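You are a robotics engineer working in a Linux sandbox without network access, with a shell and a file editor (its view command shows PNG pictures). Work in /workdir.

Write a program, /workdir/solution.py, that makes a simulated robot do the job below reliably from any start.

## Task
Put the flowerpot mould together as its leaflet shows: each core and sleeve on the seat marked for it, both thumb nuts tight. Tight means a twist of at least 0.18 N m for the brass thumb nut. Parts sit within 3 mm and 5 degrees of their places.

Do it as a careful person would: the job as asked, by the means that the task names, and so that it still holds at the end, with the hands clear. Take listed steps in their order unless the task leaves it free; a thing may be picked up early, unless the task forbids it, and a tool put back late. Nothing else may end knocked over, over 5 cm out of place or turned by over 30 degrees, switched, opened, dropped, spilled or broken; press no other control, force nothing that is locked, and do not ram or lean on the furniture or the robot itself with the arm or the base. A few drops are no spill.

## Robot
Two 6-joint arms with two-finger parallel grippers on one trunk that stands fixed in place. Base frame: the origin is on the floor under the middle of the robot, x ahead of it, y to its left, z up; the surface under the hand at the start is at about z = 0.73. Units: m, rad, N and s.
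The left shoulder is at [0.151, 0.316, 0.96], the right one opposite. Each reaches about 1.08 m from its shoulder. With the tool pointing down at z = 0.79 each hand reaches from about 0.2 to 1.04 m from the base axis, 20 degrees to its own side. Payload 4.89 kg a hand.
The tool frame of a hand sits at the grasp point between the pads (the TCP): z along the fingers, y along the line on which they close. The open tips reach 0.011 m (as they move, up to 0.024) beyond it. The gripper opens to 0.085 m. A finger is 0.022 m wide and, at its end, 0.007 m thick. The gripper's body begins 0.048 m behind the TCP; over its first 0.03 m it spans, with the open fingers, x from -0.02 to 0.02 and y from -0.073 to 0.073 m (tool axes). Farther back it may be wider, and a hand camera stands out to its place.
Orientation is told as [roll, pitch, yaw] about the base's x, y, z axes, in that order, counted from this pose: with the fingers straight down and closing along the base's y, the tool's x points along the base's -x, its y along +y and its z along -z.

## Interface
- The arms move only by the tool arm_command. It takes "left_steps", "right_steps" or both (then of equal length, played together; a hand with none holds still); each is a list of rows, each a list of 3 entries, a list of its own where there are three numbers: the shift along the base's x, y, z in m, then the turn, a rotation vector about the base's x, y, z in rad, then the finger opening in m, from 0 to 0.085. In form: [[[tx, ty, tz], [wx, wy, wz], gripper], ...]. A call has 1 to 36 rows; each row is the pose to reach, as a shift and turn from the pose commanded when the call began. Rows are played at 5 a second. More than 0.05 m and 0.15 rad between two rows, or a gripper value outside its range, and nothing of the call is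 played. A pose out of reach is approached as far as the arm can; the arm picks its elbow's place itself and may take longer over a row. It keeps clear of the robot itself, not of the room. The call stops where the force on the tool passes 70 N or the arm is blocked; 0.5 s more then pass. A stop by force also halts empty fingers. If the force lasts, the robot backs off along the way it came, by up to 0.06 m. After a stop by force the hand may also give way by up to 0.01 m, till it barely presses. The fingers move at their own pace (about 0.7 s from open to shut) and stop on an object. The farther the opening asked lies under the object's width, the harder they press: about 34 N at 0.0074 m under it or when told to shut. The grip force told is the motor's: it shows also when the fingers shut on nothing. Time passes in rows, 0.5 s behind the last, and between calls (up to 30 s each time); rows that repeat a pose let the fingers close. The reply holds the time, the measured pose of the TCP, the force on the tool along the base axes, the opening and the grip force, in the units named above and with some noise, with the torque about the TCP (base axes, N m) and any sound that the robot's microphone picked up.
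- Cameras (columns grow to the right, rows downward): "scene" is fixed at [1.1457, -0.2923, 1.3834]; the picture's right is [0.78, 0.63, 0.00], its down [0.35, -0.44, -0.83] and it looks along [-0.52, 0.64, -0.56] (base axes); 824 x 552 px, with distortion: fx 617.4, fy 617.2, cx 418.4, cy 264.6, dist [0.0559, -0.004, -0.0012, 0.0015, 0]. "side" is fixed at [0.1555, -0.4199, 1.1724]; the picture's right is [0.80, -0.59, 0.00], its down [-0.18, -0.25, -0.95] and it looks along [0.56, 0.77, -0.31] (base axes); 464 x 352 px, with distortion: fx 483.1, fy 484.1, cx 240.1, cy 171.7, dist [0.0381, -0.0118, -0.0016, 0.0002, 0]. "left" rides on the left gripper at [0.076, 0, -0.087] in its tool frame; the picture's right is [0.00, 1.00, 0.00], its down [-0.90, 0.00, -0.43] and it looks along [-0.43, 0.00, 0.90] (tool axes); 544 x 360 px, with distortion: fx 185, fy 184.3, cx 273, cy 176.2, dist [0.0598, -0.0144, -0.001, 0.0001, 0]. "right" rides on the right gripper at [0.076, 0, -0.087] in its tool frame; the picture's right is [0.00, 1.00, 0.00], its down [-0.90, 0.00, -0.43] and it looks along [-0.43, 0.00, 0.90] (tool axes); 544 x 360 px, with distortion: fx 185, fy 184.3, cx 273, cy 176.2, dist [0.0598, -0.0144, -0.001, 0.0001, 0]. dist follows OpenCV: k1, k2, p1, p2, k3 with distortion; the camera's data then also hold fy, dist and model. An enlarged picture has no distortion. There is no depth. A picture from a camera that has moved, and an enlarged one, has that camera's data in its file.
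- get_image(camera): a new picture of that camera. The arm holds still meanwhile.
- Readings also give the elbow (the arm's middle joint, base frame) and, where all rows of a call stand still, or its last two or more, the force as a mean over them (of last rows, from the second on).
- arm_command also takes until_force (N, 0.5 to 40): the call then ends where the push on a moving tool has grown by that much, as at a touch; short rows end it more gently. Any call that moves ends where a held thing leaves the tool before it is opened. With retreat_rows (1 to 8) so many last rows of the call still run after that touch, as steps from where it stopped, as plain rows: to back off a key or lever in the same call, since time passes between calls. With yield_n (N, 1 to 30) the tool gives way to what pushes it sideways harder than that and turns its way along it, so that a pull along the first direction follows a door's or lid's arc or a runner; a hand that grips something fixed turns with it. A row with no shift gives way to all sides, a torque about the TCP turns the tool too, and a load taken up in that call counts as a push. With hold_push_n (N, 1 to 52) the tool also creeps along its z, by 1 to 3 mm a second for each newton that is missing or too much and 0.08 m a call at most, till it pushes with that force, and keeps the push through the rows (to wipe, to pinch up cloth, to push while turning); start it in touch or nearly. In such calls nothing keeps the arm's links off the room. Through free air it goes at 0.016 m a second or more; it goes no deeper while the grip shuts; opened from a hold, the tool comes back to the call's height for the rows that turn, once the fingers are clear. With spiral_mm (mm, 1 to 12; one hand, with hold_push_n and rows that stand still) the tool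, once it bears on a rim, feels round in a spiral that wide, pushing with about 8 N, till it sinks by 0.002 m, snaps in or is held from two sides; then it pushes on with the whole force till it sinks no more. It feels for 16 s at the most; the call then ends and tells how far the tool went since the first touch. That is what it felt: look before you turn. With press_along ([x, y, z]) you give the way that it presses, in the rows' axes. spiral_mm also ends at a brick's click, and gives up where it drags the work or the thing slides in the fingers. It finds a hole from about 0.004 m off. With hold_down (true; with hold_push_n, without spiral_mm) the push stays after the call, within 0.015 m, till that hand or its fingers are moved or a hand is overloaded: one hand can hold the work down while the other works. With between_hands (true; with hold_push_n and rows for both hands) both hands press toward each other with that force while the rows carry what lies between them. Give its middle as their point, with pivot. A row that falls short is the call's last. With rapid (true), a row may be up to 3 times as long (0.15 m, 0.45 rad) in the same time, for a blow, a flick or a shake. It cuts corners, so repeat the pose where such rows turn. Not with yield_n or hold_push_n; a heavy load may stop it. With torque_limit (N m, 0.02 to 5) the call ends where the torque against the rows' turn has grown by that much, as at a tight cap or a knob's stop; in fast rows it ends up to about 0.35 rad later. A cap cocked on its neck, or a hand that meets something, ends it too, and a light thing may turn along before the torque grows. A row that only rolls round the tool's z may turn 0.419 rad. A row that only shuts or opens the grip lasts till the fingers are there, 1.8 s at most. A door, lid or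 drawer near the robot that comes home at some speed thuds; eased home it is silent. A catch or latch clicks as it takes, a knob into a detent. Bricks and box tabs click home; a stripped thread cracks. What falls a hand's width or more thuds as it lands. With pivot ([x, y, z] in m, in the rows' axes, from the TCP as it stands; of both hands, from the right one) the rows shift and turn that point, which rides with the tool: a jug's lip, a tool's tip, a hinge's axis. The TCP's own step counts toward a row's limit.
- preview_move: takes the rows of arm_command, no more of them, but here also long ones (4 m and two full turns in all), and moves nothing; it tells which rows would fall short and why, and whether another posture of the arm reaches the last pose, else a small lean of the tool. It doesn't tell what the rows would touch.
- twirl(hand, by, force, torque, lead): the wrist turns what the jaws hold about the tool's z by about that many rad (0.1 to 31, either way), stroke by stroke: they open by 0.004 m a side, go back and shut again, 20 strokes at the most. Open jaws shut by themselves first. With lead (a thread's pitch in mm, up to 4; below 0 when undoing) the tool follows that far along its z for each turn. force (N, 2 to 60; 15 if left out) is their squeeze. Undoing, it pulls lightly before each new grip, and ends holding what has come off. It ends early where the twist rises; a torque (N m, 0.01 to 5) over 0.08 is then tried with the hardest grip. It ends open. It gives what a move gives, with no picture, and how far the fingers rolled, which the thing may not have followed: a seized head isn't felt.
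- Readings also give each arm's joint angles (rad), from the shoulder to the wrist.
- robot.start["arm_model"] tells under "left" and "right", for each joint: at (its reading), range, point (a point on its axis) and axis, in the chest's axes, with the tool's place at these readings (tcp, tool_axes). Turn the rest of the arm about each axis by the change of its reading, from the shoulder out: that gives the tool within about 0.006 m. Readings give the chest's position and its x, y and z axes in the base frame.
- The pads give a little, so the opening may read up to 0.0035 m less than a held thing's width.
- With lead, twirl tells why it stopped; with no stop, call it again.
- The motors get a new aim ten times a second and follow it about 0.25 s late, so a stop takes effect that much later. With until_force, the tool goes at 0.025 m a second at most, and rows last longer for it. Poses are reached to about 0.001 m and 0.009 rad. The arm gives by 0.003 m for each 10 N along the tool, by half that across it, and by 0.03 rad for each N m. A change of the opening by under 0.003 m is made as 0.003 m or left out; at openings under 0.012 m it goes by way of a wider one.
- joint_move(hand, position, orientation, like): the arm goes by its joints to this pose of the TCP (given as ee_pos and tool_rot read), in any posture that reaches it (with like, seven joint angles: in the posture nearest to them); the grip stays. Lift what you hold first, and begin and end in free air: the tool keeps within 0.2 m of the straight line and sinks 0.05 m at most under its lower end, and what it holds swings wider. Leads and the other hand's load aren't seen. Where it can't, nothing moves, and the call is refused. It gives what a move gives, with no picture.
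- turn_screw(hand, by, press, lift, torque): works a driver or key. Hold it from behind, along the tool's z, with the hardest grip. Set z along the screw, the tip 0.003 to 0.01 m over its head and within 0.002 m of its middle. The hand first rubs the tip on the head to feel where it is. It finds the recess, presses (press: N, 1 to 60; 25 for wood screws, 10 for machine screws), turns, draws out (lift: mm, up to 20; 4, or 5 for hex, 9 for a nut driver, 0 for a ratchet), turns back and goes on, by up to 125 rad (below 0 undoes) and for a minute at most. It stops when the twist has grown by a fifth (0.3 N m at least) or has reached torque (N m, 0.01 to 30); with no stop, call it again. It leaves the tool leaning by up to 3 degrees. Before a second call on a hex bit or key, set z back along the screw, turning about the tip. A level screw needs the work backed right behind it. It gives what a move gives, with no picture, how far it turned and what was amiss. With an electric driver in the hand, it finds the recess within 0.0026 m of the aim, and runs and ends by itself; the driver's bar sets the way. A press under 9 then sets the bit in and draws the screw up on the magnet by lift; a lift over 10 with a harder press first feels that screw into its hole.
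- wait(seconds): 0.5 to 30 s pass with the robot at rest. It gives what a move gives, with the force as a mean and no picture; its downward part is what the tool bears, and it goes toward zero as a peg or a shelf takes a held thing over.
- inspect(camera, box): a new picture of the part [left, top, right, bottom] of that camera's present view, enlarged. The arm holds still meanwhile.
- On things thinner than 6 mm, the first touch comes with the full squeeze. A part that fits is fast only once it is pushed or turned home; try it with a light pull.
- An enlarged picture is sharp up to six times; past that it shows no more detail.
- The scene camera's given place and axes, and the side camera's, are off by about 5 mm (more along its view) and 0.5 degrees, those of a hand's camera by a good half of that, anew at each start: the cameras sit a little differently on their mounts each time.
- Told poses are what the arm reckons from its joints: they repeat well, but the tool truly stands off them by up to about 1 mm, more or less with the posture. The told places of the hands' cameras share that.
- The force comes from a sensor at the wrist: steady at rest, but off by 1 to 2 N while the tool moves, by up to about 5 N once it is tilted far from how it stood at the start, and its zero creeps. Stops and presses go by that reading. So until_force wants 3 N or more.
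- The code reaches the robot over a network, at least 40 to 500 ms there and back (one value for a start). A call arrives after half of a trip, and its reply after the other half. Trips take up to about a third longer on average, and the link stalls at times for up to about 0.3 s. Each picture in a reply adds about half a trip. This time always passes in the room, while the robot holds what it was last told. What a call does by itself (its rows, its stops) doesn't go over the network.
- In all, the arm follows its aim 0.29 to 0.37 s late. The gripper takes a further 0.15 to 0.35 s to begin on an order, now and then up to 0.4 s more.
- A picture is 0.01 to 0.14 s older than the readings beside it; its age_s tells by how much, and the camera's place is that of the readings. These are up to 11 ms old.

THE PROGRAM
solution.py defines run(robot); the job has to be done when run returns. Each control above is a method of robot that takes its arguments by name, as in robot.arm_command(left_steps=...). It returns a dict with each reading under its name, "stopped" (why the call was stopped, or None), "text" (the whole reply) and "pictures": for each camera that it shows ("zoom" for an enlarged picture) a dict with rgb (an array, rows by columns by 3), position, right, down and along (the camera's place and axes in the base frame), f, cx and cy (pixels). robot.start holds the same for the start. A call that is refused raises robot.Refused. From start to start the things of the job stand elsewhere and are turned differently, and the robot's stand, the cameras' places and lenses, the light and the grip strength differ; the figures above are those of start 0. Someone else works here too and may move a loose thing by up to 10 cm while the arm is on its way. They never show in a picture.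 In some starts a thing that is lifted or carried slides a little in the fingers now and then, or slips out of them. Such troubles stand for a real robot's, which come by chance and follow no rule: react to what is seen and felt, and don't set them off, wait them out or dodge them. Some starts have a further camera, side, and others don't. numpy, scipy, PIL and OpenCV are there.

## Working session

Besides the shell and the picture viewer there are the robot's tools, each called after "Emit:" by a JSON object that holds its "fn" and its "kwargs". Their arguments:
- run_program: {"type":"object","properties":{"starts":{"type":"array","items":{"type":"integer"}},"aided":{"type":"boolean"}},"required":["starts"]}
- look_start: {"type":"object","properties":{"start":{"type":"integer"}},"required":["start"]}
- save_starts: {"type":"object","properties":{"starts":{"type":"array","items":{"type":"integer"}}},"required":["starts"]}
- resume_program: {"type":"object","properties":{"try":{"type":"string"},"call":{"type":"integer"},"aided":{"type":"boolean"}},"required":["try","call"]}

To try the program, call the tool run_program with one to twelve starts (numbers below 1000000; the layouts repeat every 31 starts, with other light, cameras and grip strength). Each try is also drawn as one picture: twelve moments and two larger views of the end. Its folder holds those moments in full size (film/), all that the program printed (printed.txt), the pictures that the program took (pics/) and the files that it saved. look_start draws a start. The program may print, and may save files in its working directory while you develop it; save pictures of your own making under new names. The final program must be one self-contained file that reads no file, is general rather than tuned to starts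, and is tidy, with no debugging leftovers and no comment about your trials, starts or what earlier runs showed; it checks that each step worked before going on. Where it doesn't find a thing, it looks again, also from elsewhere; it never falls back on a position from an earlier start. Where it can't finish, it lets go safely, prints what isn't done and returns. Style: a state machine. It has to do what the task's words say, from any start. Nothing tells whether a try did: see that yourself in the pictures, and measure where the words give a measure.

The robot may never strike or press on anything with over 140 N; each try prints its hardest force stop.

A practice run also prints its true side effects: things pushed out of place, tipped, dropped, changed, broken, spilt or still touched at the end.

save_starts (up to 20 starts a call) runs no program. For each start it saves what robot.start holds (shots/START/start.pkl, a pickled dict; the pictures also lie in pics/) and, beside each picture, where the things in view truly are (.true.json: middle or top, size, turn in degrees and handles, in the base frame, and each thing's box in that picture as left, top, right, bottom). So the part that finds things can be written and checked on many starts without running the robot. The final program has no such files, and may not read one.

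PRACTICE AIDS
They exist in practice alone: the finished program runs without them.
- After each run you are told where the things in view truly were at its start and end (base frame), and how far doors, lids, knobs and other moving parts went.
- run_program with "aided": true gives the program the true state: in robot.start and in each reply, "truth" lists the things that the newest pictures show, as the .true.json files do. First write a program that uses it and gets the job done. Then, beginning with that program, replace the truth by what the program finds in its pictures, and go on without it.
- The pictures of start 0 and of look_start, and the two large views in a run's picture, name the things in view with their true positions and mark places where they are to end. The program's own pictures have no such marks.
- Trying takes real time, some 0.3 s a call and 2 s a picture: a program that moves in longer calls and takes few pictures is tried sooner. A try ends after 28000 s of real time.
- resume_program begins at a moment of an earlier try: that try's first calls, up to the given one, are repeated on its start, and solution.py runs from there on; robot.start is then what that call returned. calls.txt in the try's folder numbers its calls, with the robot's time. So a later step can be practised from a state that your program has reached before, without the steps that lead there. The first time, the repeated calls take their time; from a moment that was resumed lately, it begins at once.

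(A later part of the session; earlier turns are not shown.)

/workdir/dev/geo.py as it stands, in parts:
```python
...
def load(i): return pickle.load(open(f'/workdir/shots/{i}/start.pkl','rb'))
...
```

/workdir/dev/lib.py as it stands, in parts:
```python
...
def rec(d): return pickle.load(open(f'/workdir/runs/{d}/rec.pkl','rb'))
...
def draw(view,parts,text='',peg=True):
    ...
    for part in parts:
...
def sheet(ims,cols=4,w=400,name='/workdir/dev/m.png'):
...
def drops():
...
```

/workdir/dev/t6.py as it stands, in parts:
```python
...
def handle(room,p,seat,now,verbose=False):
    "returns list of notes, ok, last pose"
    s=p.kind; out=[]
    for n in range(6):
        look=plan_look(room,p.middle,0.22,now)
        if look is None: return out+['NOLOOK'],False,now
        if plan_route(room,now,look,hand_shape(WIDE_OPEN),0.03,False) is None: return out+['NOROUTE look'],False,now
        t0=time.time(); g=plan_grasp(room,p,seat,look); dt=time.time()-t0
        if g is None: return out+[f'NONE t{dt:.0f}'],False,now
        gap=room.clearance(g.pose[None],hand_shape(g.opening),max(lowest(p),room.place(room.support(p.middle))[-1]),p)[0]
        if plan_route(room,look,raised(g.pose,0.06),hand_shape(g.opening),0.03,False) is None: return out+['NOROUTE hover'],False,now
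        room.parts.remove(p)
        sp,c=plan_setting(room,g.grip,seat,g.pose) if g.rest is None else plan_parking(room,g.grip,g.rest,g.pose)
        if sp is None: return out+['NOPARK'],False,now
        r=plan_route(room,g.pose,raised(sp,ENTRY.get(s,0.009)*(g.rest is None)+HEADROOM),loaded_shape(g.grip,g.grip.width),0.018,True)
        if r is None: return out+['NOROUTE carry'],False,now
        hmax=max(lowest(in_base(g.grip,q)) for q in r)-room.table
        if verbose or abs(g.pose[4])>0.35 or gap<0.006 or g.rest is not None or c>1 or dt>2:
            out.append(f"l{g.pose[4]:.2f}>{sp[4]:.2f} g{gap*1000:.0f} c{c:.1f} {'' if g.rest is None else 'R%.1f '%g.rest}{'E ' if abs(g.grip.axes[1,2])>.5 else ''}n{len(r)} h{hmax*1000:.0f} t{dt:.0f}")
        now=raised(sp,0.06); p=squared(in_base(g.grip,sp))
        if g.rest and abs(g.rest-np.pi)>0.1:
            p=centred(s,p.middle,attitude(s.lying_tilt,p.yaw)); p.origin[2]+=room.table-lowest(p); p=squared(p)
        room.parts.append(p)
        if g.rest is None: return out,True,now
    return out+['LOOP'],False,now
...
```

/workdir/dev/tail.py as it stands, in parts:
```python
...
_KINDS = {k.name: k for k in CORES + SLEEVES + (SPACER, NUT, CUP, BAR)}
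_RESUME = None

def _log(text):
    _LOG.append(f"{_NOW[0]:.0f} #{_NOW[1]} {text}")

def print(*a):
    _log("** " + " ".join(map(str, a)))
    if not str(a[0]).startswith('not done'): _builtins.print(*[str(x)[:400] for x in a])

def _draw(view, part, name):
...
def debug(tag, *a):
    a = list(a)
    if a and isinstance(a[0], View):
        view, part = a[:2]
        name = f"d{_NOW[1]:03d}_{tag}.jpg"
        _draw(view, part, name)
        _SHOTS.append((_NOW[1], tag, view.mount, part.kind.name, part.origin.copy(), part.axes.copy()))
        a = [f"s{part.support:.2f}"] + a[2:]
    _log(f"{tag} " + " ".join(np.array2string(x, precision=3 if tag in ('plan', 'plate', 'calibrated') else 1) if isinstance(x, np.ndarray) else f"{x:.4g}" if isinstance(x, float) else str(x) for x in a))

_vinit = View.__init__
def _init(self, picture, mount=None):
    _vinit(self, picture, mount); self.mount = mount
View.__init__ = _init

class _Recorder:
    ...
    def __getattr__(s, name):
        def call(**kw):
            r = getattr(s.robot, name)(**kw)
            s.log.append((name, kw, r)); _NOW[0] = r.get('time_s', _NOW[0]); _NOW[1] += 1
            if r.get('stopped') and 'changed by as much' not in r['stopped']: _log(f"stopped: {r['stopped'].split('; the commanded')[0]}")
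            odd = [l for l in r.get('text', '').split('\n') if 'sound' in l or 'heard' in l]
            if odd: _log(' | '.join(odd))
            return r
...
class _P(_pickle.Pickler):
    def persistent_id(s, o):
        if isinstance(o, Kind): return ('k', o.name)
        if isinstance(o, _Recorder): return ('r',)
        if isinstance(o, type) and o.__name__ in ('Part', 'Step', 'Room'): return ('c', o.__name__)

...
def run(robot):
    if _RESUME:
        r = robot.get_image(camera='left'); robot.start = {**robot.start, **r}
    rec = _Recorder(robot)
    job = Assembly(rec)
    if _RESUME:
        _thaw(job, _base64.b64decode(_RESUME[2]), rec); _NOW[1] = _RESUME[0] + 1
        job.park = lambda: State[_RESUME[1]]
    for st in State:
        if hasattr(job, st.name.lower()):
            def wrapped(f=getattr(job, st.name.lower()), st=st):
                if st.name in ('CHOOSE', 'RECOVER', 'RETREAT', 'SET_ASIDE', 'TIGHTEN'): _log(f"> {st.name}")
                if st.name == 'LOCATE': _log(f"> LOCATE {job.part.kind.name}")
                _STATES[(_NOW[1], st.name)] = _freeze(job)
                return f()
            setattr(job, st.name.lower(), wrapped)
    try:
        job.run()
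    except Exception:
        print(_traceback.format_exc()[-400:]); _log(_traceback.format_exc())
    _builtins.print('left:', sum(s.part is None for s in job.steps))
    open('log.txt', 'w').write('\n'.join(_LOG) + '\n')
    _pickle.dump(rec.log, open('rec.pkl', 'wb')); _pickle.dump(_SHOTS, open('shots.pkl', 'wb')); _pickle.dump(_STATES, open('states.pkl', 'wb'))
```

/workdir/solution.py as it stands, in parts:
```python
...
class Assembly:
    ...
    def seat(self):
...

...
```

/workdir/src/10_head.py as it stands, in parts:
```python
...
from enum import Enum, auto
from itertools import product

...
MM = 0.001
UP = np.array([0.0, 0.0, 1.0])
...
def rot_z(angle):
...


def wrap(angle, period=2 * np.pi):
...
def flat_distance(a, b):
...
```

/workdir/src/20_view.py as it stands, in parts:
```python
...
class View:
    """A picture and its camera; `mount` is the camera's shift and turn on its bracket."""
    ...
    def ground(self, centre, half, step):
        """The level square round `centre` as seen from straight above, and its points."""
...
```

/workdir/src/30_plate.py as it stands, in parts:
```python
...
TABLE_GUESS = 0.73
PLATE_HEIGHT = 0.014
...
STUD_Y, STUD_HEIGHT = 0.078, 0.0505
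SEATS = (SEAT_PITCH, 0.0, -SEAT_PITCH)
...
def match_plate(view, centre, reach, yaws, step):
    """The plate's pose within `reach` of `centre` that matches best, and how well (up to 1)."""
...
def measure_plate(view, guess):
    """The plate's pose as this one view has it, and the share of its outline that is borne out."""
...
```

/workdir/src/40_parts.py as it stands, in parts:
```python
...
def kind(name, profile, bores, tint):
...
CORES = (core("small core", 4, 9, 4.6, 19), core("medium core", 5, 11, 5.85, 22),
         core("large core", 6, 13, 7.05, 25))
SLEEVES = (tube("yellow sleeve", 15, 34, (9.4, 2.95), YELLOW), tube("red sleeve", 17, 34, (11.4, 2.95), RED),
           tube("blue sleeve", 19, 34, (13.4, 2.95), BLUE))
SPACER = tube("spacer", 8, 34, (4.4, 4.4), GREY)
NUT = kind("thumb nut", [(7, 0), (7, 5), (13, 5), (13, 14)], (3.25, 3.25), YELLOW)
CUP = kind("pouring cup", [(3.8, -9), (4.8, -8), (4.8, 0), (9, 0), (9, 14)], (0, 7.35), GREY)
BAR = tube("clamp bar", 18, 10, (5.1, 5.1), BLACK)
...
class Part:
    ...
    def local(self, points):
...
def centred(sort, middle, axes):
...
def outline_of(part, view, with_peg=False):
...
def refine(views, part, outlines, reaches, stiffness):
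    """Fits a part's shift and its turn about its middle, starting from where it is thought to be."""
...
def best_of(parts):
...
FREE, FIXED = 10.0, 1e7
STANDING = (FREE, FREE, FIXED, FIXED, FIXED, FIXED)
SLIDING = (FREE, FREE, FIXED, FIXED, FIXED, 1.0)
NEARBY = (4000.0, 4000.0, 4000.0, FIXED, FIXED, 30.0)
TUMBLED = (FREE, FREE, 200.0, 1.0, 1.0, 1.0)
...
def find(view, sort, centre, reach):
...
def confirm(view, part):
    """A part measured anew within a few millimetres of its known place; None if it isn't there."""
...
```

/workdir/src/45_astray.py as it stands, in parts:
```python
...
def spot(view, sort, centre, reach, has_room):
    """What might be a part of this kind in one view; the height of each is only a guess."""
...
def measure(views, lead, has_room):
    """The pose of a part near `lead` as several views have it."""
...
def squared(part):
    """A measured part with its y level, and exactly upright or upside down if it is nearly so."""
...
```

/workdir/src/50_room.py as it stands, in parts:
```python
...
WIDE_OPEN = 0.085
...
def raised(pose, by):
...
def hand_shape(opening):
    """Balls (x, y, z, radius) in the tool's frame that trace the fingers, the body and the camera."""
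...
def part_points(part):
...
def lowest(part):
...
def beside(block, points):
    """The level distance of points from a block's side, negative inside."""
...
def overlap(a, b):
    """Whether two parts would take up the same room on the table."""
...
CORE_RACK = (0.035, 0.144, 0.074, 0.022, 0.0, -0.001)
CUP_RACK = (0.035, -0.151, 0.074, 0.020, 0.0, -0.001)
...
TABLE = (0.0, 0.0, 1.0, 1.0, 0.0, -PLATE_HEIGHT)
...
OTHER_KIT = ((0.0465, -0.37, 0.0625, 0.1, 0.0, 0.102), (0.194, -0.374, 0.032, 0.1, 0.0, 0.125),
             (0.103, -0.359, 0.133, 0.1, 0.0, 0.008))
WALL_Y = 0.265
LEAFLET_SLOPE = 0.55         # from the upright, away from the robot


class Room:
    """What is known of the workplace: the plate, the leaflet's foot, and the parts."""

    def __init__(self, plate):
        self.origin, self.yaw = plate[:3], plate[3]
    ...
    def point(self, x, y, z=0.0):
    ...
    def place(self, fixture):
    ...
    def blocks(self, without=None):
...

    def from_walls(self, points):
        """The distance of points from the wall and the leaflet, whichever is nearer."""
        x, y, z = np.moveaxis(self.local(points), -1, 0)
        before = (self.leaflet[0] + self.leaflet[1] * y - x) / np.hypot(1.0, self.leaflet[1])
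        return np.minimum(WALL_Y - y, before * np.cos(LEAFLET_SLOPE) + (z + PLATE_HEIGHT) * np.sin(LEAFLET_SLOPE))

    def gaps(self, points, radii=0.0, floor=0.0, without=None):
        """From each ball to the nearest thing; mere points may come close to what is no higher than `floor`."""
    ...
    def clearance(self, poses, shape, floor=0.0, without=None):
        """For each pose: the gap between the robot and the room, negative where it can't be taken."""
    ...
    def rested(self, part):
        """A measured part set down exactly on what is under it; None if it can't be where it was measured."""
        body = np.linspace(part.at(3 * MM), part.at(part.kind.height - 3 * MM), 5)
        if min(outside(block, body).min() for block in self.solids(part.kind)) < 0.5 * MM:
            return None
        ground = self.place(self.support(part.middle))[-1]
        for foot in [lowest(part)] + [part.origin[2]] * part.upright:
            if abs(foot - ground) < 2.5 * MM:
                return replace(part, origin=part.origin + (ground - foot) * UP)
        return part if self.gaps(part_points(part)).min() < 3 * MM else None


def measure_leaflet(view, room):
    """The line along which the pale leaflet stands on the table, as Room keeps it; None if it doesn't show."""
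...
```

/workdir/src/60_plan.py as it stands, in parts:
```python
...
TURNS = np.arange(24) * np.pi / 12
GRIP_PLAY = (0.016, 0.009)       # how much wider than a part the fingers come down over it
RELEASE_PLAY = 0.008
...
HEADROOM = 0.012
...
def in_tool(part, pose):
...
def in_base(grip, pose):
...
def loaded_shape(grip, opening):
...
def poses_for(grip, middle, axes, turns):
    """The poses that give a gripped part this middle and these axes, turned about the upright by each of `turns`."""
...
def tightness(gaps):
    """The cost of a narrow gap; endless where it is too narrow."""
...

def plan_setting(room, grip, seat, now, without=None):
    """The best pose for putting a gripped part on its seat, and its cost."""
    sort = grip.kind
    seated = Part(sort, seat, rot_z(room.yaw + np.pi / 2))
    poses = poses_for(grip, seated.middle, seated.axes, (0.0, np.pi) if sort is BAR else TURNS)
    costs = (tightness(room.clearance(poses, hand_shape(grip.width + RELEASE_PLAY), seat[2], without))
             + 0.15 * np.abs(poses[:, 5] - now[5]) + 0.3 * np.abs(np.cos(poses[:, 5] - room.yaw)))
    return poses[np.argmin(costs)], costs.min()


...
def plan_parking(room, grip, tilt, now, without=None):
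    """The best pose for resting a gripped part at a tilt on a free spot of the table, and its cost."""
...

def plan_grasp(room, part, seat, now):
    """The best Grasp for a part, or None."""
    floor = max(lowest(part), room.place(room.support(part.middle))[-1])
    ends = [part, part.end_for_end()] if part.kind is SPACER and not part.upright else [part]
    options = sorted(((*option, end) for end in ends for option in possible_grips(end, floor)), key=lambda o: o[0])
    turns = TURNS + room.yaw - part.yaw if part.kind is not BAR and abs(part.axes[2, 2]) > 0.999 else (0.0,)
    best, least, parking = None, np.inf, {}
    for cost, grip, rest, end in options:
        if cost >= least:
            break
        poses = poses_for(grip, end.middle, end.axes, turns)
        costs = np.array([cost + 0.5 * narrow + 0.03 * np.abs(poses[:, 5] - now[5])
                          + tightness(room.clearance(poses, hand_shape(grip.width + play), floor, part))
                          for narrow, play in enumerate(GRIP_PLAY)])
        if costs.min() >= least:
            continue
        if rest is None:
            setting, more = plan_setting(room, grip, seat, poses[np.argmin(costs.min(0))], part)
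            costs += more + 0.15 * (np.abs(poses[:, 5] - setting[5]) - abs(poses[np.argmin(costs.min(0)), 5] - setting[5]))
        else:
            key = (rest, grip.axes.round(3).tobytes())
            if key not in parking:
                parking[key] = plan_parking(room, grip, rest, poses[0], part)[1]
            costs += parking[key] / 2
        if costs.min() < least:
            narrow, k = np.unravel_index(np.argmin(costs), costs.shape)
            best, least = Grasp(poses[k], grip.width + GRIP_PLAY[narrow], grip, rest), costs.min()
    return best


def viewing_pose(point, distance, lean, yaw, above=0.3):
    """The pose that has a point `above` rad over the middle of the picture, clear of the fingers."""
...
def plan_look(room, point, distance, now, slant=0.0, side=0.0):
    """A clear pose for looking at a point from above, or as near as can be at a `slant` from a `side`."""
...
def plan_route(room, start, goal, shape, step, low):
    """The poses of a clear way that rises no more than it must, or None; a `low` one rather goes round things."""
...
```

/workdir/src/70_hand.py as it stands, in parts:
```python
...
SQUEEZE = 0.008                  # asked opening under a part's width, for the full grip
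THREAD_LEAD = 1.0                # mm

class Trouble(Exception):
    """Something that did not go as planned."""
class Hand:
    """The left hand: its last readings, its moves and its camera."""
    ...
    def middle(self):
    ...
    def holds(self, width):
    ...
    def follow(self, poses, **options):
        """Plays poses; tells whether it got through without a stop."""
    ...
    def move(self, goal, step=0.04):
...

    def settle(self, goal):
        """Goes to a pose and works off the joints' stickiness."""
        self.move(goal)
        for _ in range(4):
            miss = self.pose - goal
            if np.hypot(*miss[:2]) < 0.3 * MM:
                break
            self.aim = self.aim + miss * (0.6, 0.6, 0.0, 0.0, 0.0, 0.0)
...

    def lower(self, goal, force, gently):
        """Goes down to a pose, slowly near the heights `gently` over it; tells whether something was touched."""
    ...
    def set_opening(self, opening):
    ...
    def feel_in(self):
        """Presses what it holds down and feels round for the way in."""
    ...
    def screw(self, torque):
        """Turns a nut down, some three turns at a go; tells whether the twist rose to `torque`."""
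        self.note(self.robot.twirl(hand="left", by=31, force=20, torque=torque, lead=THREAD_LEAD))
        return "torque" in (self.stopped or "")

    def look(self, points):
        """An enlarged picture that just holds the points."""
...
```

```bash
cd /workdir && python3 - <<'E'
def sub(p,a,b):
    s=open(p).read(); assert s.count(a)==1,(p,a,s.count(a)); open(p,'w').write(s.replace(a,b))
sub('src/40_parts.py','NEARBY = (4000.0, 4000.0, 4000.0, FIXED, FIXED, 30.0)','NEARBY = (4000.0, 4000.0, FIXED, FIXED, FIXED, 30.0)')
sub('src/50_room.py','''LEAFLET_SLOPE = 0.55         # from the upright, away from the robot
''','''LEAFLET_SLOPE = 0.55         # from the upright, away from the robot


def home_of(sort):
    """What the loose parts of a kind stand on or in."""
    return CUP_RACK if sort is CUP else CORE_RACK if sort in CORES else TABLE
''')
sub('src/50_room.py','''    def from_walls(self, points):''','''    def ground(self, point):
        """The top of the highest thing under a point."""
        return max(block[-1] for block in self.blocks() if beside(block, point) < 0)

    def at_home(self, part):
        """Whether a part stands as the loose parts of this job do."""
        home = home_of(part.kind)
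        return (part.upright and self.support(part.origin) is home and abs(self.local(part.origin)[2] - home[-1]) < MM
                and self.from_walls(part.origin) > 0 and all(beside(self.place(k), part.origin) > 0 for k in OTHER_KIT))

    def from_walls(self, points):''')
sub('src/50_room.py','return part if self.gaps(part_points(part)).min() < 3 * MM else None','return part if self.gaps(np.vstack([part_points(part), body])).min() < 3.5 * MM else None')
sub('src/60_plan.py','''def plan_grasp(room, part, seat, now):
    """The best Grasp for a part, or None."""''','''def plan_grasp(room, part, seat, now, failed=()):
    """The best Grasp for a part, or None; poses like those that have `failed` are shunned."""''')
sub('src/60_plan.py','''                          for narrow, play in enumerate(GRIP_PLAY)])
        if costs.min() >= least:''','''                          for narrow, play in enumerate(GRIP_PLAY)])
        for pose in failed:
            costs += 5 * np.exp(-np.sum(((poses - pose) / (0.02, 0.02, 0.02, 0.4, 0.4, 0.4)) ** 2, 1))
        if costs.min() >= least:''')
E
cat > src/80_job.py <<'E'


# ---------------------------------------------------------------- the job

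@dataclass(eq=False)
class Step:
    kind: Kind
    place: str
    seat: tuple              # in the plate's frame
    entry: float             # height over its seat at which the part meets its counterpart
    layer: int               # each layer covers the one before
    part: Part = None        # set once the part is seen to sit there
    tight: bool = False
    tries: int = 0
    failed: list = field(default_factory=list)       # poses in which a grasp went wrong


def leaflet_steps():
    sizes = ("small", "medium", "large")
    studs = (("left stud", STUD_Y), ("right stud", -STUD_Y))
    clamp = SPACER.height + BAR.height
    cores = [Step(sort, f"{size} seat", (0.0, y, 0.0), sort.peg, 0) for sort, size, y in zip(CORES, sizes, SEATS)]
    return (cores[::-1]
            + [Step(sort, f"{size} seat", (0.0, y, 0.0), inner.height, 1)
               for sort, inner, size, y in zip(SLEEVES, CORES, sizes, SEATS)]
            + [Step(SPACER, stud, (0.0, y, 0.0), STUD_HEIGHT, 1) for stud, y in studs]
            + [Step(BAR, "studs", (0.0, 0.0, SPACER.height), STUD_HEIGHT - SPACER.height, 2)]
            + [Step(NUT, stud, (0.0, y, clamp), STUD_HEIGHT - clamp, 3) for stud, y in studs]
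            + [Step(CUP, f"{size} sleeve's hole", (0.0, y, clamp), CUP.peg, 3) for size, y in zip(sizes, SEATS)])


class State(Enum):
    PARK = auto()
    FIND_PLATE = auto()
    CALIBRATE = auto()
    SURVEY = auto()
    CHOOSE = auto()
    LOCATE = auto()
    SEARCH = auto()
    GRASP = auto()
    SET_ASIDE = auto()
    CARRY = auto()
    INSERT = auto()
    TIGHTEN = auto()
    CHECK = auto()
    REVIEW = auto()
    RECOVER = auto()
    RETREAT = auto()
    DONE = auto()


RIGHT_PARK = np.array([0.45, -0.35, 1.08])
BENCH_MIDDLE = np.array([0.59, 0.36, TABLE_GUESS + PLATE_HEIGHT])
OVERVIEWS = ((0.62, 0.33, 1.05, 0.0, 0.44, 0.0), (0.66, 0.25, 1.1, 0.0, 0.3, 0.0), (0.55, 0.35, 1.1, 0.0, 0.2, 0.0))
# Where the camera looks at the plate from: (sideways shift, distance, lean, yaw).
CALIBRATION_VIEWS = ((-0.15, 0.22, 0.25, 0.0), (0.05, 0.22, 0.25, 0.0), (0.0, 0.2, 0.55, -1.57),
                     (0.0, 0.19, 0.0, -1.57), (0.0, 0.2, -0.3, 0.0), (0.0, 0.19, 0.0, 1.57), (0.0, 0.22, 0.3, 2.5))
CORNERS = np.array([(1, 1, 0), (1, -1, 0), (-1, -1, 0), (-1, 1, 0)])
QUARTER_HALF, TILE_HALF = 0.13, 0.07
# The middles of the squares in which a lost part is looked for, in the plate's frame: on the table, on the mould.
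TILES = ([(x, y, 0.002) for x in np.linspace(-0.24, 0.24, 5) for y in np.linspace(-0.32, 0.2, 5)]
         + [(0.0, y, 0.048) for y in (-0.055, 0.055)])
SURE_LEAD, FAINT_LEAD, BORNE_OUT = 0.7, 0.45, 0.42
HOVER = 0.06
NUT_TORQUES = (0.26, 0.26, 0.26, 0.26, 0.23, 0.2)    # lower at last, for fingers that slip on the knurl
MOST_TRIES = 24


class Assembly:
    """The state machine: each state is the method of its name and gives the next state."""

    def __init__(self, robot):
        self.robot = robot
        self.hand = Hand(robot)
        self.steps = leaflet_steps()
        self.room = None
        self.step = self.steps[0]
        self.part = None         # the part in work, as last seen or left; without support it is only a guess
        self.grip = None         # how it lies in the fingers, while it is held
        self.rest = None         # the tilt at which it is to be set aside, if it is

    def run(self):
        state = State.PARK
        while state is not State.DONE:
            self.step.tries += state in (State.LOCATE, State.RECOVER)
            if self.step.tries > MOST_TRIES:
                state = State.RETREAT
            try:
                state = getattr(self, state.name.lower())()
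            except (Trouble, self.robot.Refused) as trouble:
                print(f"{state.name}: {trouble}")
                state = State.DONE if state is State.RETREAT else State.RECOVER

    # ------------------------------------------------------------ what is known

    def loose(self, sort):
        seated = [step.part for step in self.steps]
        return [part for part in self.room.parts if part.kind is sort and part not in seated]

    def open_steps(self, sort):
        return [step for step in self.steps if step.kind is sort and step.part is None]

    def wanted(self):
        return list(dict.fromkeys(step.kind for step in self.steps if step.part is None))

    def seated(self, step):
        """The part of a step as it is to sit."""
        return Part(step.kind, self.room.point(*step.seat), rot_z(self.room.yaw + np.pi / 2), 1.0)

    def sits(self, part, step):
        """Whether a part that was seen completes a step."""
        seated = self.seated(step)
        off = np.linalg.norm(part.origin - seated.origin)
        if part.kind is NUT:
            return part.upright and off < 1.2 * MM and step.tight
        return part.upright and off < 2.2 * MM and (part.kind is not BAR or abs(wrap(part.yaw - seated.yaw, np.pi)) < 0.03)

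    def on_stud(self, part, step):
        return part.kind is NUT and part.upright and flat_distance(part.origin, self.seated(step).origin) < 2 * MM

    def forget(self):
        self.room.parts = [part for part in self.room.parts if part is not self.part]

    def believe(self, part):
        self.forget()
        self.part = part
        self.room.parts.append(part)

    def complete(self):
        self.believe(self.seated(self.step))
        self.step.part = self.part

    def height_over_seat(self):
        return in_base(self.grip, self.hand.pose).origin[2] - self.seated(self.step).origin[2]

    def setting_pose(self):
        pose, cost = plan_setting(self.room, self.grip, self.seated(self.step), self.hand.aim)
        if not np.isfinite(cost):
            raise Trouble(f"no room for this grip at the {self.step.place}")
        return pose

    # ------------------------------------------------------------ moving

    def travel(self, goal):
        hand, grip = self.hand, self.grip
        shape, step = (loaded_shape(grip, grip.width), 0.018) if grip else (hand_shape(hand.asked), 0.03)
        route = None if goal is None else plan_route(self.room, hand.aim, goal, shape, step, low=bool(grip))
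        if route is None:
            raise Trouble("no clear way")
        hand.travel(route)

    def go_look(self, point, distance, slant=0.0, side=0.0):
        self.hand.asked = WIDE_OPEN
        self.travel(plan_look(self.room, point, distance, self.hand.aim, slant, side))

    def put_down(self):
        """Takes the held part to be standing where it is."""
        part = squared(in_base(self.grip, self.hand.pose))
        self.believe(self.room.rested(part) or part)
        self.grip = None

    def back_off(self, width):
        """Opens the fingers a little wider than `width` and draws them up."""
        self.hand.set_opening(max(self.hand.asked, width + RELEASE_PLAY))
        self.hand.move(raised(self.hand.aim, HOVER), 0.02)

    # ------------------------------------------------------------ seeing

    def look_round(self, centre, half):
        """A picture of the square round a point, with the parts that stand in it."""
        square = centre + half * CORNERS @ self.room.axes.T
        return self.hand.look(np.vstack([square, square + SPACER.height * UP]))

    def look_at(self, part):
        return self.hand.look((part_points(part)[:, None] + 0.01 * CORNERS).reshape(-1, 3))

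    def detect(self, view, centre, reach, kinds):
        """Enters the loose parts that a picture shows within `reach` of a point, and gives them."""
        room, found, fresh = self.room, [], []
        for sort in kinds:
            home = room.place(home_of(sort))
            if beside(home, centre) < 1.42 * reach:
                found += filter(room.at_home, find(view, sort, np.append(centre[:2], home[-1]), reach))
        for part in sorted(found, key=lambda part: -part.support):
            rivals = [other for other in room.parts if overlap(part, other)]
            if all(other in self.loose(other.kind) and other not in fresh
                   and (other.kind is part.kind or other.support < part.support) for other in rivals):
                room.parts = [other for other in room.parts if other not in rivals] + [part]
                fresh.append(part)
        return fresh

    def scan(self, centre, slant):
        """Looks over a quarter of the work area."""
        self.go_look(centre, 0.38, slant, self.room.yaw + np.pi)
        self.detect(self.look_round(centre, QUARTER_HALF + 0.06), centre, QUARTER_HALF + 0.01, [BAR])
        for tile in centre + QUARTER_HALF / 2 * CORNERS @ self.room.axes.T:
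            self.detect(self.look_round(tile, TILE_HALF + 0.01), tile, TILE_HALF,
                        [sort for sort in self.wanted() if sort is not BAR])

    def leads(self):
        """Where the lost part may be, the likeliest first; it looks round as more are asked for."""
        room, last = self.room, self.part
        sort, beneath = last.kind, np.append(last.middle[:2], room.ground(last.middle) + 0.016)
        yield centred(sort, beneath, last.axes)
        tiles = sorted([beneath] + [room.point(*tile) for tile in TILES], key=lambda tile: flat_distance(tile, beneath))
        for slant in (0.0, 0.5):
            faint = []
            for tile in tiles:
                self.go_look(tile, 0.36 - 0.12 * slant, slant, room.yaw + np.pi)
                view = self.look_round(tile - 0.016 * UP, TILE_HALF + 0.01 + 0.06 * (sort is BAR))
                found = sorted(spot(view, sort, tile, TILE_HALF, partial(room.has_room, sort)), key=lambda p: -p.support)
                yield from (lead for lead in found if lead.support > SURE_LEAD)
                faint += [lead for lead in found if FAINT_LEAD < lead.support <= SURE_LEAD]
            yield from sorted(faint, key=lambda lead: flat_distance(lead.middle, beneath) - lead.support)[:8]

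    def examine(self, lead):
        """Looks at a lead from four sides; gives the part as it lies there, or None."""
        room, views = self.room, []
        distance, half = (0.28, 0.11) if lead.kind is BAR else (0.2, 0.04)
        for side in room.yaw + np.arange(4) * np.pi / 2:
            self.go_look(lead.middle, distance, 0.55, side)
            views.append(self.look_round(lead.middle - 0.016 * UP, half))
        part = measure(views, lead, partial(room.has_room, lead.kind))
        debug('examined', views[0], part, room.local(lead.middle) * 1000, round(lead.support, 2), room.local(part.middle) * 1000, np.degrees(part.tilt))
        return room.rested(squared(part)) if part.support > BORNE_OUT else None

    def follow_part(self, grip):
        """Looks at the part that is to be taken and gives the pose that grips it where it is seen."""
        view = self.look_at(self.part)
        seen = confirm(view, self.part)
        debug('close', view, seen or self.part, (seen.origin - self.part.origin) * 1000 if seen else None)
        if seen is None:
            raise Trouble(f"the {grip.kind.name} is not where it was")
        self.believe(seen)
        return poses_for(grip, seen.middle, seen.axes, [0.0])[0]

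    def measure_grip(self):
        """Sees how the part lies in the fingers now."""
        part = in_base(self.grip, self.hand.pose)
        view = self.look_at(part)
        part = refine([view], part, [outline_of(part, view)], (2.5, 1.5, 0.8, 0.5), SLIDING if part.kind is BAR else STANDING)
        debug('grip', view, part, (in_tool(part, self.hand.pose).origin - self.grip.origin) * 1000)
        if part.support < 0.4:
            raise Trouble(f"the {part.kind.name} has shifted in the fingers")
        self.grip = in_tool(part, self.hand.pose)
        self.hand.middles.append(self.grip.origin[1])

    def check_grip(self):
        if not self.hand.holds(self.grip.width):
            raise Trouble(f"the {self.grip.kind.name} is not in the hand")

    def seen_sitting(self, step):
        view = self.look_at(self.seated(step))
        seen = confirm(view, self.seated(step))
        debug('check', view, seen or self.seated(step), (seen.origin - self.seated(step).origin) * 1000 if seen else None)
        return seen is not None and self.sits(seen, step)

    # ------------------------------------------------------------ states

    def park(self):
        """Takes the right hand out of the way."""
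        shift = RIGHT_PARK - self.robot.start["right_ee_pos"]
        count = int(np.linalg.norm(shift) / 0.045) + 1
        self.robot.arm_command(right_steps=[[(shift * (k + 1) / count).tolist(), [0.0, 0.0, 0.0], WIDE_OPEN]
                                            for k in range(count)])
        return State.FIND_PLATE

    def find_plate(self):
        for pose in OVERVIEWS:
            self.hand.move(np.array(pose))
            view = self.hand.look(BENCH_MIDDLE + CORNERS[::2] * (0.2, 0.28, 0.0))
            guess, score = match_plate(view, BENCH_MIDDLE, 0.22, wrap(np.arange(60) * np.pi / 30), 3 * MM)
            if score > 0.6:
                self.room = Room(measure_plate(view, guess)[0])
                return State.CALIBRATE
        print("the base plate is not to be seen")
        return State.RETREAT

    def calibrate(self):
        """Measures the plate, and with it how the camera sits on the hand."""
        room, views, poses = self.room, [], []
        for shift, distance, lean, yaw in CALIBRATION_VIEWS:
            self.hand.move(viewing_pose(room.point(0.0, shift), distance, lean, room.yaw + yaw, 0.2))
            view = self.hand.look(np.array([room.point(*corner) for corner in CORNERS * (0.045, 0.105, 0.0)]))
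            pose, support = measure_plate(view, np.append(room.origin, room.yaw))
            if support > 0.4:
                views.append(view)
                poses.append(pose)
        if len(views) < 4:
            raise Trouble("the base plate could not be measured")
        mount, plate, miss = calibrate(views, poses)
        debug('calibrated', mount * 1000, plate, miss, len(views))
        if miss > 1.0:
            raise Trouble("the views of the base plate disagree")
        self.hand.mount, self.room = mount, Room(plate)
        return State.SURVEY

    def survey(self):
        """Finds the leaflet and the loose parts, from a second angle where one is missing."""
        room = self.room
        for slant in (0.0, 0.3, 0.6):
            self.go_look(room.point(0.14, 0.0, -PLATE_HEIGHT), 0.36, slant, room.yaw + np.pi)
            line = measure_leaflet(self.look_round(room.point(0.27, 0.0, -PLATE_HEIGHT), 0.13), room)
            if line:
                room.leaflet = line
                break
        for slant, corner in product((0.0, 0.35), CORNERS):
            if not slant or any(len(self.loose(sort)) < len(self.open_steps(sort)) for sort in self.wanted()):
                self.scan(room.point(*(QUARTER_HALF * corner + (0.02, 0.0, -PLATE_HEIGHT))), slant)
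        debug('survey', room.leaflet, [(p.kind.name[:7], np.round(room.local(p.origin)[:2] * 1000).astype(int).tolist(), round(float(p.support), 2)) for p in room.parts])
        return State.CHOOSE

    def choose(self):
        if not self.wanted():
            return State.RETREAT
        sort = self.wanted()[0]
        self.step = self.open_steps(sort)[0]
        self.part = best_of(self.loose(sort) + [replace(self.seated(self.step), support=0.0)])
        return State.LOCATE

    def locate(self):
        """Looks at the chosen part and its neighbours, and wider if it has gone from there."""
        sort, centre = self.part.kind, self.part.origin
        self.forget()
        if not (self.part.support and self.room.at_home(self.part)):
            return State.SEARCH
        for reach, distance, slant in ((0.06, 0.22, 0.0), (0.12, 0.34, 0.0), (0.12, 0.3, 0.35)):
            self.go_look(centre, distance, slant, self.room.yaw + np.pi)
            view = self.look_round(centre, max(reach + 0.02, 0.11 * (sort is BAR)))
            found = [part for part in self.detect(view, centre, reach, self.wanted()) if part.kind is sort]
            if found:
                self.part = min(found, key=lambda part: flat_distance(part.origin, centre))
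                debug('located', view, self.part, (self.part.origin - centre) * 1000)
                return State.GRASP if flat_distance(self.part.origin, centre) < 0.02 else State.LOCATE
        return State.SEARCH

    def search(self):
        """Finds a part that may lie anywhere and anyhow."""
        sort = self.part.kind
        part = next(filter(None, map(self.examine, self.leads())), None)
        if part is None:
            print(f"a {sort.name} is not to be found")
            return State.CHOOSE if self.loose(sort) else State.RETREAT
        self.believe(part)
        self.step = next((step for step in self.open_steps(sort) if self.sits(part, step) or self.on_stud(part, step)),
                         self.step)
        if not self.sits(part, self.step):
            return State.GRASP
        self.complete()
        return State.CHOOSE

    def grasp(self):
        hand, step = self.hand, self.step
        plan = plan_grasp(self.room, self.part, self.seated(step), hand.aim, step.failed)
        if plan is None or (self.on_stud(self.part, step) and plan.rest is not None):
            raise Trouble(f"no room to take the {step.kind.name}")
        debug('plan', plan.pose, plan.opening, plan.rest)
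        step.failed.append(plan.pose)
        self.believe(replace(in_base(plan.grip, plan.pose), support=self.part.support))
        grip = replace(plan.grip, origin=plan.grip.origin + (0.0, hand.middle, 0.0))
        hand.asked = plan.opening
        self.travel(raised(plan.pose, HOVER))
        pose = self.follow_part(grip)
        hand.move(raised(pose, HOVER))
        if hand.lower(pose, 6.0, [0.0]) and hand.pose[2] - pose[2] > 1.5 * MM:
            raise Trouble("the fingers met something")
        hand.settle(self.follow_part(grip))
        hand.set_opening(grip.width - SQUEEZE)
        debug('gripped', hand.opening, grip.width)
        if not hand.holds(grip.width):
            hand.set_opening(plan.opening)
            raise Trouble(f"the {step.kind.name} is not in the hand")
        step.failed.pop()
        self.grip, self.rest = in_tool(self.part, hand.pose), plan.rest
        self.grip.origin[1] = grip.origin[1]
        self.forget()
        if self.on_stud(self.part, step):
            return State.INSERT
        hand.move(raised(hand.aim, step.kind.peg + HEADROOM), 0.01)
        return State.CARRY if self.rest is None else State.SET_ASIDE

    def set_aside(self):
        """Rests the part on a free spot, from where it can be taken in a better grip."""
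        hand, width = self.hand, self.grip.width
        pose, _ = plan_parking(self.room, self.grip, self.rest or 0.0, hand.aim)
        self.travel(None if pose is None else raised(pose, HEADROOM))
        hand.lower(raised(pose, -0.014), 4.0, np.arange(0.0, 0.03, 0.006))
        debug('aside', (hand.pose - pose) * 1000, self.room.local(pose[:3]) * 1000)
        if abs(hand.pose[2] - pose[2]) > 2.5 * MM or not hand.holds(width):
            self.grip.support = 0.0
        self.put_down()
        self.back_off(width)
        return State.LOCATE

    def carry(self):
        self.travel(raised(self.setting_pose(), self.step.entry + HEADROOM))
        self.check_grip()
        self.measure_grip()
        self.hand.settle(raised(self.setting_pose(), self.step.entry + 4 * MM))
        return State.INSERT

    def insert(self):
        hand, step, width = self.hand, self.step, self.grip.width
        hand.lower(raised(hand.aim, -self.height_over_seat() - 3 * MM), 5.0, [3 * MM, step.entry + 3 * MM])
        debug('lowered', self.height_over_seat() * 1000)
        self.check_grip()
        if step.kind is NUT:
            return State.TIGHTEN
        for stuck in (1.5 * MM, 4.5 * MM):
            if self.height_over_seat() > stuck:
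                hand.feel_in()
                debug('spiral', self.height_over_seat() * 1000, hand.stopped[29:70] if hand.stopped else None)
                self.check_grip()
        if self.height_over_seat() > step.entry - 2 * MM:
            raise Trouble(f"the {step.kind.name} does not go in")
        self.put_down()
        self.back_off(width)
        return State.CHECK

    def tighten(self):
        hand, step = self.hand, self.step
        home = np.append(self.seated(step).origin[:2], hand.pose[2] - self.height_over_seat())
        self.put_down()
        for torque in NUT_TORQUES:
            step.tight = hand.screw(torque)
            debug('twirl', (hand.pose[:3] - home) * 1000, hand.stopped)
            if step.tight:
                break
            hand.settle(np.array([*home[:2], max(hand.aim[2], home[2]), 0.0, 0.0, hand.aim[5]]))
        self.back_off(2 * NUT.radius)
        return State.CHECK

    def check(self):
        if not self.seen_sitting(self.step):
            self.part.support = 0.0
            return State.LOCATE
        self.complete()
        return State.REVIEW if all(step.part for step in self.steps if step.layer == self.step.layer) else State.CHOOSE

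    def review(self):
        """Looks over a finished layer before it is covered or left."""
        self.go_look(self.room.point(0.0, 0.0, self.step.seat[2]), 0.24)
        for step in self.steps:
            if step.layer == self.step.layer and not self.seen_sitting(step):
                self.step, self.part, step.part = step, step.part, None
                self.part.support = 0.0
                return State.LOCATE
        return State.CHOOSE

    def recover(self):
        """Sets down what may still hang in the fingers, and gets the hand clear."""
        hand = self.hand
        if self.part is None:
            return State.FIND_PLATE
        if self.grip:
            hand.set_opening(0.0)
            debug('held?', hand.opening, self.room.local(in_base(self.grip, hand.pose).middle) * 1000)
            self.grip.support = 0.0
            if hand.opening > 4 * MM:
                self.grip = in_tool(in_base(self.grip, hand.pose), raised(hand.pose, 0.008))
                return State.SET_ASIDE
            self.put_down()
        self.back_off(2 * self.part.kind.radius)
        return State.CHOOSE if self.step.part else State.LOCATE

    def retreat(self):
        """Says what isn't done, lets go of what is held and takes the hand away."""
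        hand = self.hand
        for step in self.steps:
            if step.part is None:
                print(f"not done: {step.kind.name} on the {step.place}")
        if self.grip:
            hand.lower(raised(hand.aim, self.room.table - lowest(in_base(self.grip, hand.pose)) - 0.014), 4.0, [0.014])
            self.back_off(self.grip.width)
        hand.move(raised(hand.aim, max(BENCH_MIDDLE[2] + 0.25 - hand.aim[2], 0.0)))
        return State.DONE


def run(robot):
    Assembly(robot).run()
E
python3 - <<'E'
def sub(p,a,b):
    s=open(p).read(); assert s.count(a)==1,(p,a,s.count(a)); open(p,'w').write(s.replace(a,b))
sub('/workdir/src/10_head.py','from itertools import product','from functools import partial\nfrom itertools import product')
sub('/workdir/src/60_plan.py','''def plan_setting(room, grip, seat, now, without=None):
    """The best pose for putting a gripped part on its seat, and its cost."""
    sort = grip.kind
    seated = Part(sort, seat, rot_z(room.yaw + np.pi / 2))
    poses = poses_for(grip, seated.middle, seated.axes, (0.0, np.pi) if sort is BAR else TURNS)
    costs = (tightness(room.clearance(poses, hand_shape(grip.width + RELEASE_PLAY), seat[2], without))''','''def plan_setting(room, grip, seated, now, without=None):
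    """The best pose for making a gripped part the `seated` one, and its cost."""
    poses = poses_for(grip, seated.middle, seated.axes, (0.0, np.pi) if grip.kind is BAR else TURNS)
    costs = (tightness(room.clearance(poses, hand_shape(grip.width + RELEASE_PLAY), seated.origin[2], without))''')
sub('/workdir/src/60_plan.py','def plan_grasp(room, part, seat, now, failed=()):','def plan_grasp(room, part, seated, now, failed=()):')
sub('/workdir/src/60_plan.py','plan_setting(room, grip, seat, poses[','plan_setting(room, grip, seated, poses[')
sub('/workdir/src/70_hand.py','''lead=THREAD_LEAD))
''','''lead=THREAD_LEAD))
        self.asked = self.opening
''')
sub('/workdir/dev/t6.py','    s=p.kind; out=[]\n','    s=p.kind; out=[]; seat=Part(s,seat,rot_z(np.pi/2))\n')
E
```

```text
(no output)
```

```bash
cd /workdir && python3 - <<'E'
def sub(p,a,b):
    s=open(p).read(); assert s.count(a)==1,(p,a,s.count(a)); open(p,'w').write(s.replace(a,b))
J='src/80_job.py'
sub(J,'''    def travel(self, goal):
        hand, grip = self.hand, self.grip
        shape, step = (loaded_shape(grip, grip.width), 0.018) if grip else (hand_shape(hand.asked), 0.03)
        route = None if goal is None else plan_route(self.room, hand.aim, goal, shape, step, low=bool(grip))
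        if route is None:
            raise Trouble("no clear way")
        hand.travel(route)

    def go_look(self, point, distance, slant=0.0, side=0.0):
        self.hand.asked = WIDE_OPEN
        self.travel(plan_look(self.room, point, distance, self.hand.aim, slant, side))
''','''    def route(self, goal):
        hand, grip = self.hand, self.grip
        shape, step = (loaded_shape(grip, grip.width), 0.018) if grip else (hand_shape(hand.asked), 0.03)
        return None if goal is None else plan_route(self.room, hand.aim, goal, shape, step, low=bool(grip))

    def travel(self, goal):
        route = self.route(goal)
        if route is None:
            raise Trouble("no clear way")
        self.hand.travel(route)

    def go_look(self, point, distance, slant=0.0, side=np.pi):
        """Takes the camera to where it sees a point; tells whether there was a way."""
        self.hand.asked = WIDE_OPEN
        route = self.route(plan_look(self.room, point, distance, self.hand.aim, slant, self.room.yaw + side))
        if route is not None:
            self.hand.travel(route)
        return route is not None
''')
sub(J,'self.hand.move(raised(self.hand.aim, HOVER), 0.02)','self.hand.rise(HOVER, 0.02)')
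sub(J,'hand.move(raised(hand.aim, step.kind.peg + HEADROOM), 0.01)','hand.rise(step.kind.peg + HEADROOM, 0.01)')
sub(J,'hand.move(raised(hand.aim, max(BENCH_MIDDLE[2] + 0.25 - hand.aim[2], 0.0)))','hand.rise(0.25, 0.04)')
sub('src/70_hand.py','''    def settle(self, goal):''','''    def rise(self, by, step):
        self.move(raised(self.aim, np.clip(CEILING - self.aim[2], 0.0, by)), step)

    def settle(self, goal):''')
sub('src/70_hand.py','THREAD_LEAD = 1.0 ','CEILING = TABLE_GUESS + 0.27     # high enough to be clear of everything\nTHREAD_LEAD = 1.0 ')
sub(J,'self.go_look(centre, 0.38, slant, self.room.yaw + np.pi)','self.go_look(centre, 0.38, slant)')
sub(J,'self.go_look(tile, 0.36 - 0.12 * slant, slant, room.yaw + np.pi)\n','if not self.go_look(tile, 0.36 - 0.12 * slant, slant):\n                    continue\n')
sub(J,'0.36, slant, room.yaw + np.pi)','0.36, slant)')
sub(J,'distance, slant, self.room.yaw + np.pi)','distance, slant)')
sub(J,'''        room, views = self.room, []
        distance, half = (0.28, 0.11) if lead.kind is BAR else (0.2, 0.04)
        for side in room.yaw + np.arange(4) * np.pi / 2:
            self.go_look(lead.middle, distance, 0.55, side)
            views.append(self.look_round(lead.middle - 0.016 * UP, half))
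''','''        room = self.room
        distance, half = (0.28, 0.11) if lead.kind is BAR else (0.2, 0.04)
        views = [self.look_round(lead.middle - 0.016 * UP, half)
                 for side in np.arange(4) * np.pi / 2 if self.go_look(lead.middle, distance, 0.55, side)]
        if len(views) < 2:
            return None
''')
sub(J,'''            self.grip.support = 0.0
            if hand.opening > 4 * MM:
                self.grip = in_tool(in_base(self.grip, hand.pose), raised(hand.pose, 0.008))
                return State.SET_ASIDE
''','''            sag = 0.008 if self.grip.support else 0.0
            self.grip = replace(in_tool(in_base(self.grip, hand.pose), raised(hand.pose, sag)), support=0.0)
            if hand.opening > 4 * MM:
                return State.SET_ASIDE
''')
sub(J,'''            if step.tight:
                break''','''            if step.tight or hand.opening < 2 * NUT.radius:
                break''')
T='dev/tail.py'
sub(T,'''        a = [f"s{part.support:.2f}"] + a[2:]
''','''        a = [f"s{part.support:.2f}"] + a[2:]
        if _TRUTH and tag in ('examined', 'grip') or _TRUTH and tag == 'close' and not part.upright:
            ts = [t for t in _TRUTH[-1] if t['name'] == _TN[part.kind.name]]
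            if ts:
                t = min(ts, key=lambda t: np.linalg.norm(t['centre'] - part.middle))
                a += ['| err', (part.middle - t['centre']) * 1000, 'true tilt', t['tilt']]
''')
sub(T,"_RESUME = None\n","""_RESUME = None
_INJECT = 0.0
_TRUTH = []
_TN = {'small core': 'small brass core', 'medium core': 'medium brass core', 'large core': 'large brass core', 'yellow sleeve': 'yellow mould sleeve', 'red sleeve': 'red mould sleeve', 'blue sleeve': 'blue mould sleeve', 'pouring cup': 'white pouring cup', 'clamp bar': 'black clamp bar', 'spacer': 'steel spacer', 'thumb nut': 'brass thumb nut'}
""")
sub(T,"            if r.get('stopped') and","            if r.get('truth'): _TRUTH[:] = [r['truth']['things'] if isinstance(r['truth'], dict) else r['truth']]\n            if r.get('stopped') and")
sub(T,"and 'changed by as much' not in r['stopped']:","and not any(w in r['stopped'] for w in ('changed by as much', 'sank and bears', 'twist at the wrist')):")
sub(T,"('CHOOSE', 'RECOVER', 'RETREAT', 'SET_ASIDE', 'TIGHTEN')","('SEARCH', 'RETREAT', 'SET_ASIDE', 'REVIEW')")
sub(T,"('Part', 'Step', 'Room')","('Part', 'Step', 'Room', 'Grasp')")
sub(T,"    try:\n        job.run()","""    if _INJECT:
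        rng, plain, done = np.random.default_rng(int(robot.start['pictures']['left']['rgb'].sum())), job.travel, set()
        def travel(goal):
            if job.grip and job.step not in done and job.rest is None:
                done.add(job.step)
                route = job.route(goal)
                if rng.random() < _INJECT and route is not None and len(route) > 3:
                    n = rng.integers(1, len(route) - 1); hand = job.hand
                    hand.travel(route[:n]); hand.asked = job.grip.width + 0.02
                    hand.follow(route[n:n + 3]); rec.wait(seconds=1)
                    raise Trouble('INJECTED drop')
            plain(goal)
        job.travel = travel
    try:
        job.run()""")
sub(T,"    if not str(a[0]).startswith('not done'): _builtins.print(*[str(x)[:400] for x in a])\n","    if 'Error' in str(a[0]): _builtins.print(*[str(x)[:400] for x in a])\n")
E
cat > dev/build.sh <<'E'
#!/bin/bash
# [INJECT=p] [EXTRA=file] build.sh [run-dir call STATE]
cd /workdir; cat src/*.py dev/tail.py $EXTRA > solution.py
[ -n "$INJECT" ] && echo "_INJECT = $INJECT" >> solution.py
if [ -n "$1" ]; then python3 - "$@" <<'PY'
import sys,pickle,base64
S=pickle.load(open(f'runs/{sys.argv[1]}/states.pkl','rb')); k=(int(sys.argv[2]),sys.argv[3])
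open('solution.py','a').write(f"\n_RESUME = ({k[0]}, {k[1]!r}, {base64.b64encode(S[k])!r})\n")
PY
fi
python3 -c "import solution" && wc -l solution.py
E
dev/build.sh; python3 -m pyflakes solution.py 2>&1 | head; cd dev; python3 - <<'E'
from lib import *
for i,it in enumerate(drops()):
    if it['kind']=='clamp bar': print(i,it['run'],it['truth']['centre'],it['truth']['tilt'],it['truth']['yaw'],it['info'],it['at'])
E
```

```text
1862 solution.py
python3.13: No module named pyflakes
12 012_start11 [0.582, 0.313, 0.749] 0 -87.0 {'h': np.float64(0.07847052389720977), 'lean': np.float64(0.10000000000000009), 'tilt': 0.0019900083265631586} [0.5 0.3 0.7]
25 012_start13 [0.626, 0.298, 0.735] 0 -151.0 {'h': np.float64(0.04033013805554542), 'lean': np.float64(0.0), 'tilt': 0.001999999999851048} [0.6 0.3 0.7]
37 012_start17 [0.645, 0.381, 0.735] 0 82.0 {'h': np.float64(0.04603736377473433), 'lean': np.float64(0.0), 'tilt': 0.00200000000134985} [0.6 0.3 0.7]
81 012_start4 [0.714, 0.319, 0.744] 6 -81.0 {'h': np.float64(0.04745845398201631), 'lean': np.float64(-0.09999999999999987), 'tilt': 0.0030000000296042857} [0.7 0.4 0.7]
89 012_start7 [0.814, 0.28, 0.735] 0 -91.0 {'h': np.float64(0.0713470414657158), 'lean': np.float64(0.10000000000000009), 'tilt': 0.004983544598393865} [0.8 0.3 0.7]
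```

```bash
cd /workdir/dev && cat > t10.py <<'E'
from lib import *
ims=[]
for i,it in enumerate(drops()):
    if it['kind']!='clamp bar': continue
    t=it['truth']; c=np.array(t['centre']); free=lambda p:p[...,2]>0.731
    pic,tile=it['views'][0]; v=View(pic,it['mount']); t0=time.time()
    F=spot(v,BAR,np.r_[tile[:2],0.746],0.07,free); t1=time.time()
    print(i,[(round(float(p.support),2),((p.middle-c)*1000).round().tolist(),round(np.degrees(p.yaw))) for p in F],t['yaw'],round(t1-t0,1))
    views=[View(p,it['mount']) for p,_ in it['views'][2:5]]
    p=measure(views,best_of(F),free); print('   ',p.support,(p.middle-c)*1000,np.degrees(p.tilt),t['tilt'],np.degrees(p.yaw),round(time.time()-t1,1),np.degrees(squared(p).tilt))
    ims+=[draw(v,[best_of(F)],str(i))]+[draw(v,[p],str(i)) for v in views]
sheet(ims,4,380)
E
/usr/bin/time -v python3 t10.py 2>&1 | grep -v "^\s[A-LN-Z]"
```

```text
bash: line 99: /usr/bin/time: No such file or directory
```

```bash
cd /workdir/dev && echo "import resource; print(resource.getrusage(0).ru_maxrss/1e3,'MB')" >> t10.py && python3 t10.py
```

```text
12 [(0.9, [-1.0, -1.0, -3.0], 93), (0.63, [2.0, -44.0, -3.0], 93), (0.42, [-2.0, 33.0, -3.0], 94), (0.44, [-2.0, 16.0, -3.0], 93), (0.34, [16.0, -74.0, -3.0], 12)] -87.0 0.7
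    0.9341085271317829 [-1.2 -0.7 -0.9] 0.2949979042324535 0 93.00336563141599 4.7 0.0
25 [(0.95, [-2.0, -0.0, 11.0], 29), (0.51, [-38.0, -20.0, 11.0], 28), (0.59, [35.0, 20.0, 11.0], 30), (0.47, [49.0, 28.0, 11.0], 29), (0.32, [-34.0, 31.0, 11.0], 29)] -151.0 0.6
    0.8934108527131783 [-0.5 -0.2 -0.4] 0.6703894919324532 0 28.60619020230074 4.7 0.0
37 [(0.97, [-2.0, -2.0, 11.0], 82), (0.59, [3.0, 40.0, 11.0], 83), (0.3, [9.0, 74.0, 11.0], 82), (0.23, [-107.0, 79.0, 11.0], 170), (0.32, [-93.0, 77.0, 11.0], 176)] 82.0 0.6
    0.9767441860465116 [-0.5 -0.5 -0.6] 0.910313693044559 0 82.17466320367552 4.6 0.0
81 [(0.98, [1.0, 0.0, 2.0], 99), (0.38, [-67.0, 36.0, 2.0], 91), (0.57, [-5.0, 42.0, 2.0], 99), (0.56, [6.0, -33.0, 2.0], 98), (0.48, [-90.0, 8.0, 2.0], 90)] -81.0 0.6
    0.9205426356589147 [ 0.8 -0.  -0.3] 5.673293210676766 6 99.17188987999918 5.1 5.673293210676766
89 [(0.71, [-2.0, 2.0, 11.0], 90), (0.62, [-2.0, -41.0, 11.0], 88), (0.51, [-42.0, -1.0, 11.0], 92), (0.44, [-67.0, -85.0, 11.0], 1), (0.2, [-1.0, -75.0, 11.0], 102)] -91.0 0.6
    0.9786821705426356 [-0.9 -0.2 -0.3] 0.10265635725568405 0 89.00259372386901 4.2 0.0
409.18 MB
```

```bash
cd /workdir && python3 - <<'E'
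def sub(p,a,b):
    s=open(p).read(); assert s.count(a)==1,(p,a,s.count(a)); open(p,'w').write(s.replace(a,b))
sub('src/80_job.py','if part.support > BORNE_OUT else None','if part.support > BORNE_OUT + 0.26 * (part.kind is BAR) else None')
E
cat > dev/x_short.py <<'E'

_ls = leaflet_steps
def leaflet_steps(): return [s for i, s in enumerate(_ls()) if i in (0, 5)]
E
INJECT=1.0 EXTRA=dev/x_short.py dev/build.sh
```

```text
1866 solution.py
```

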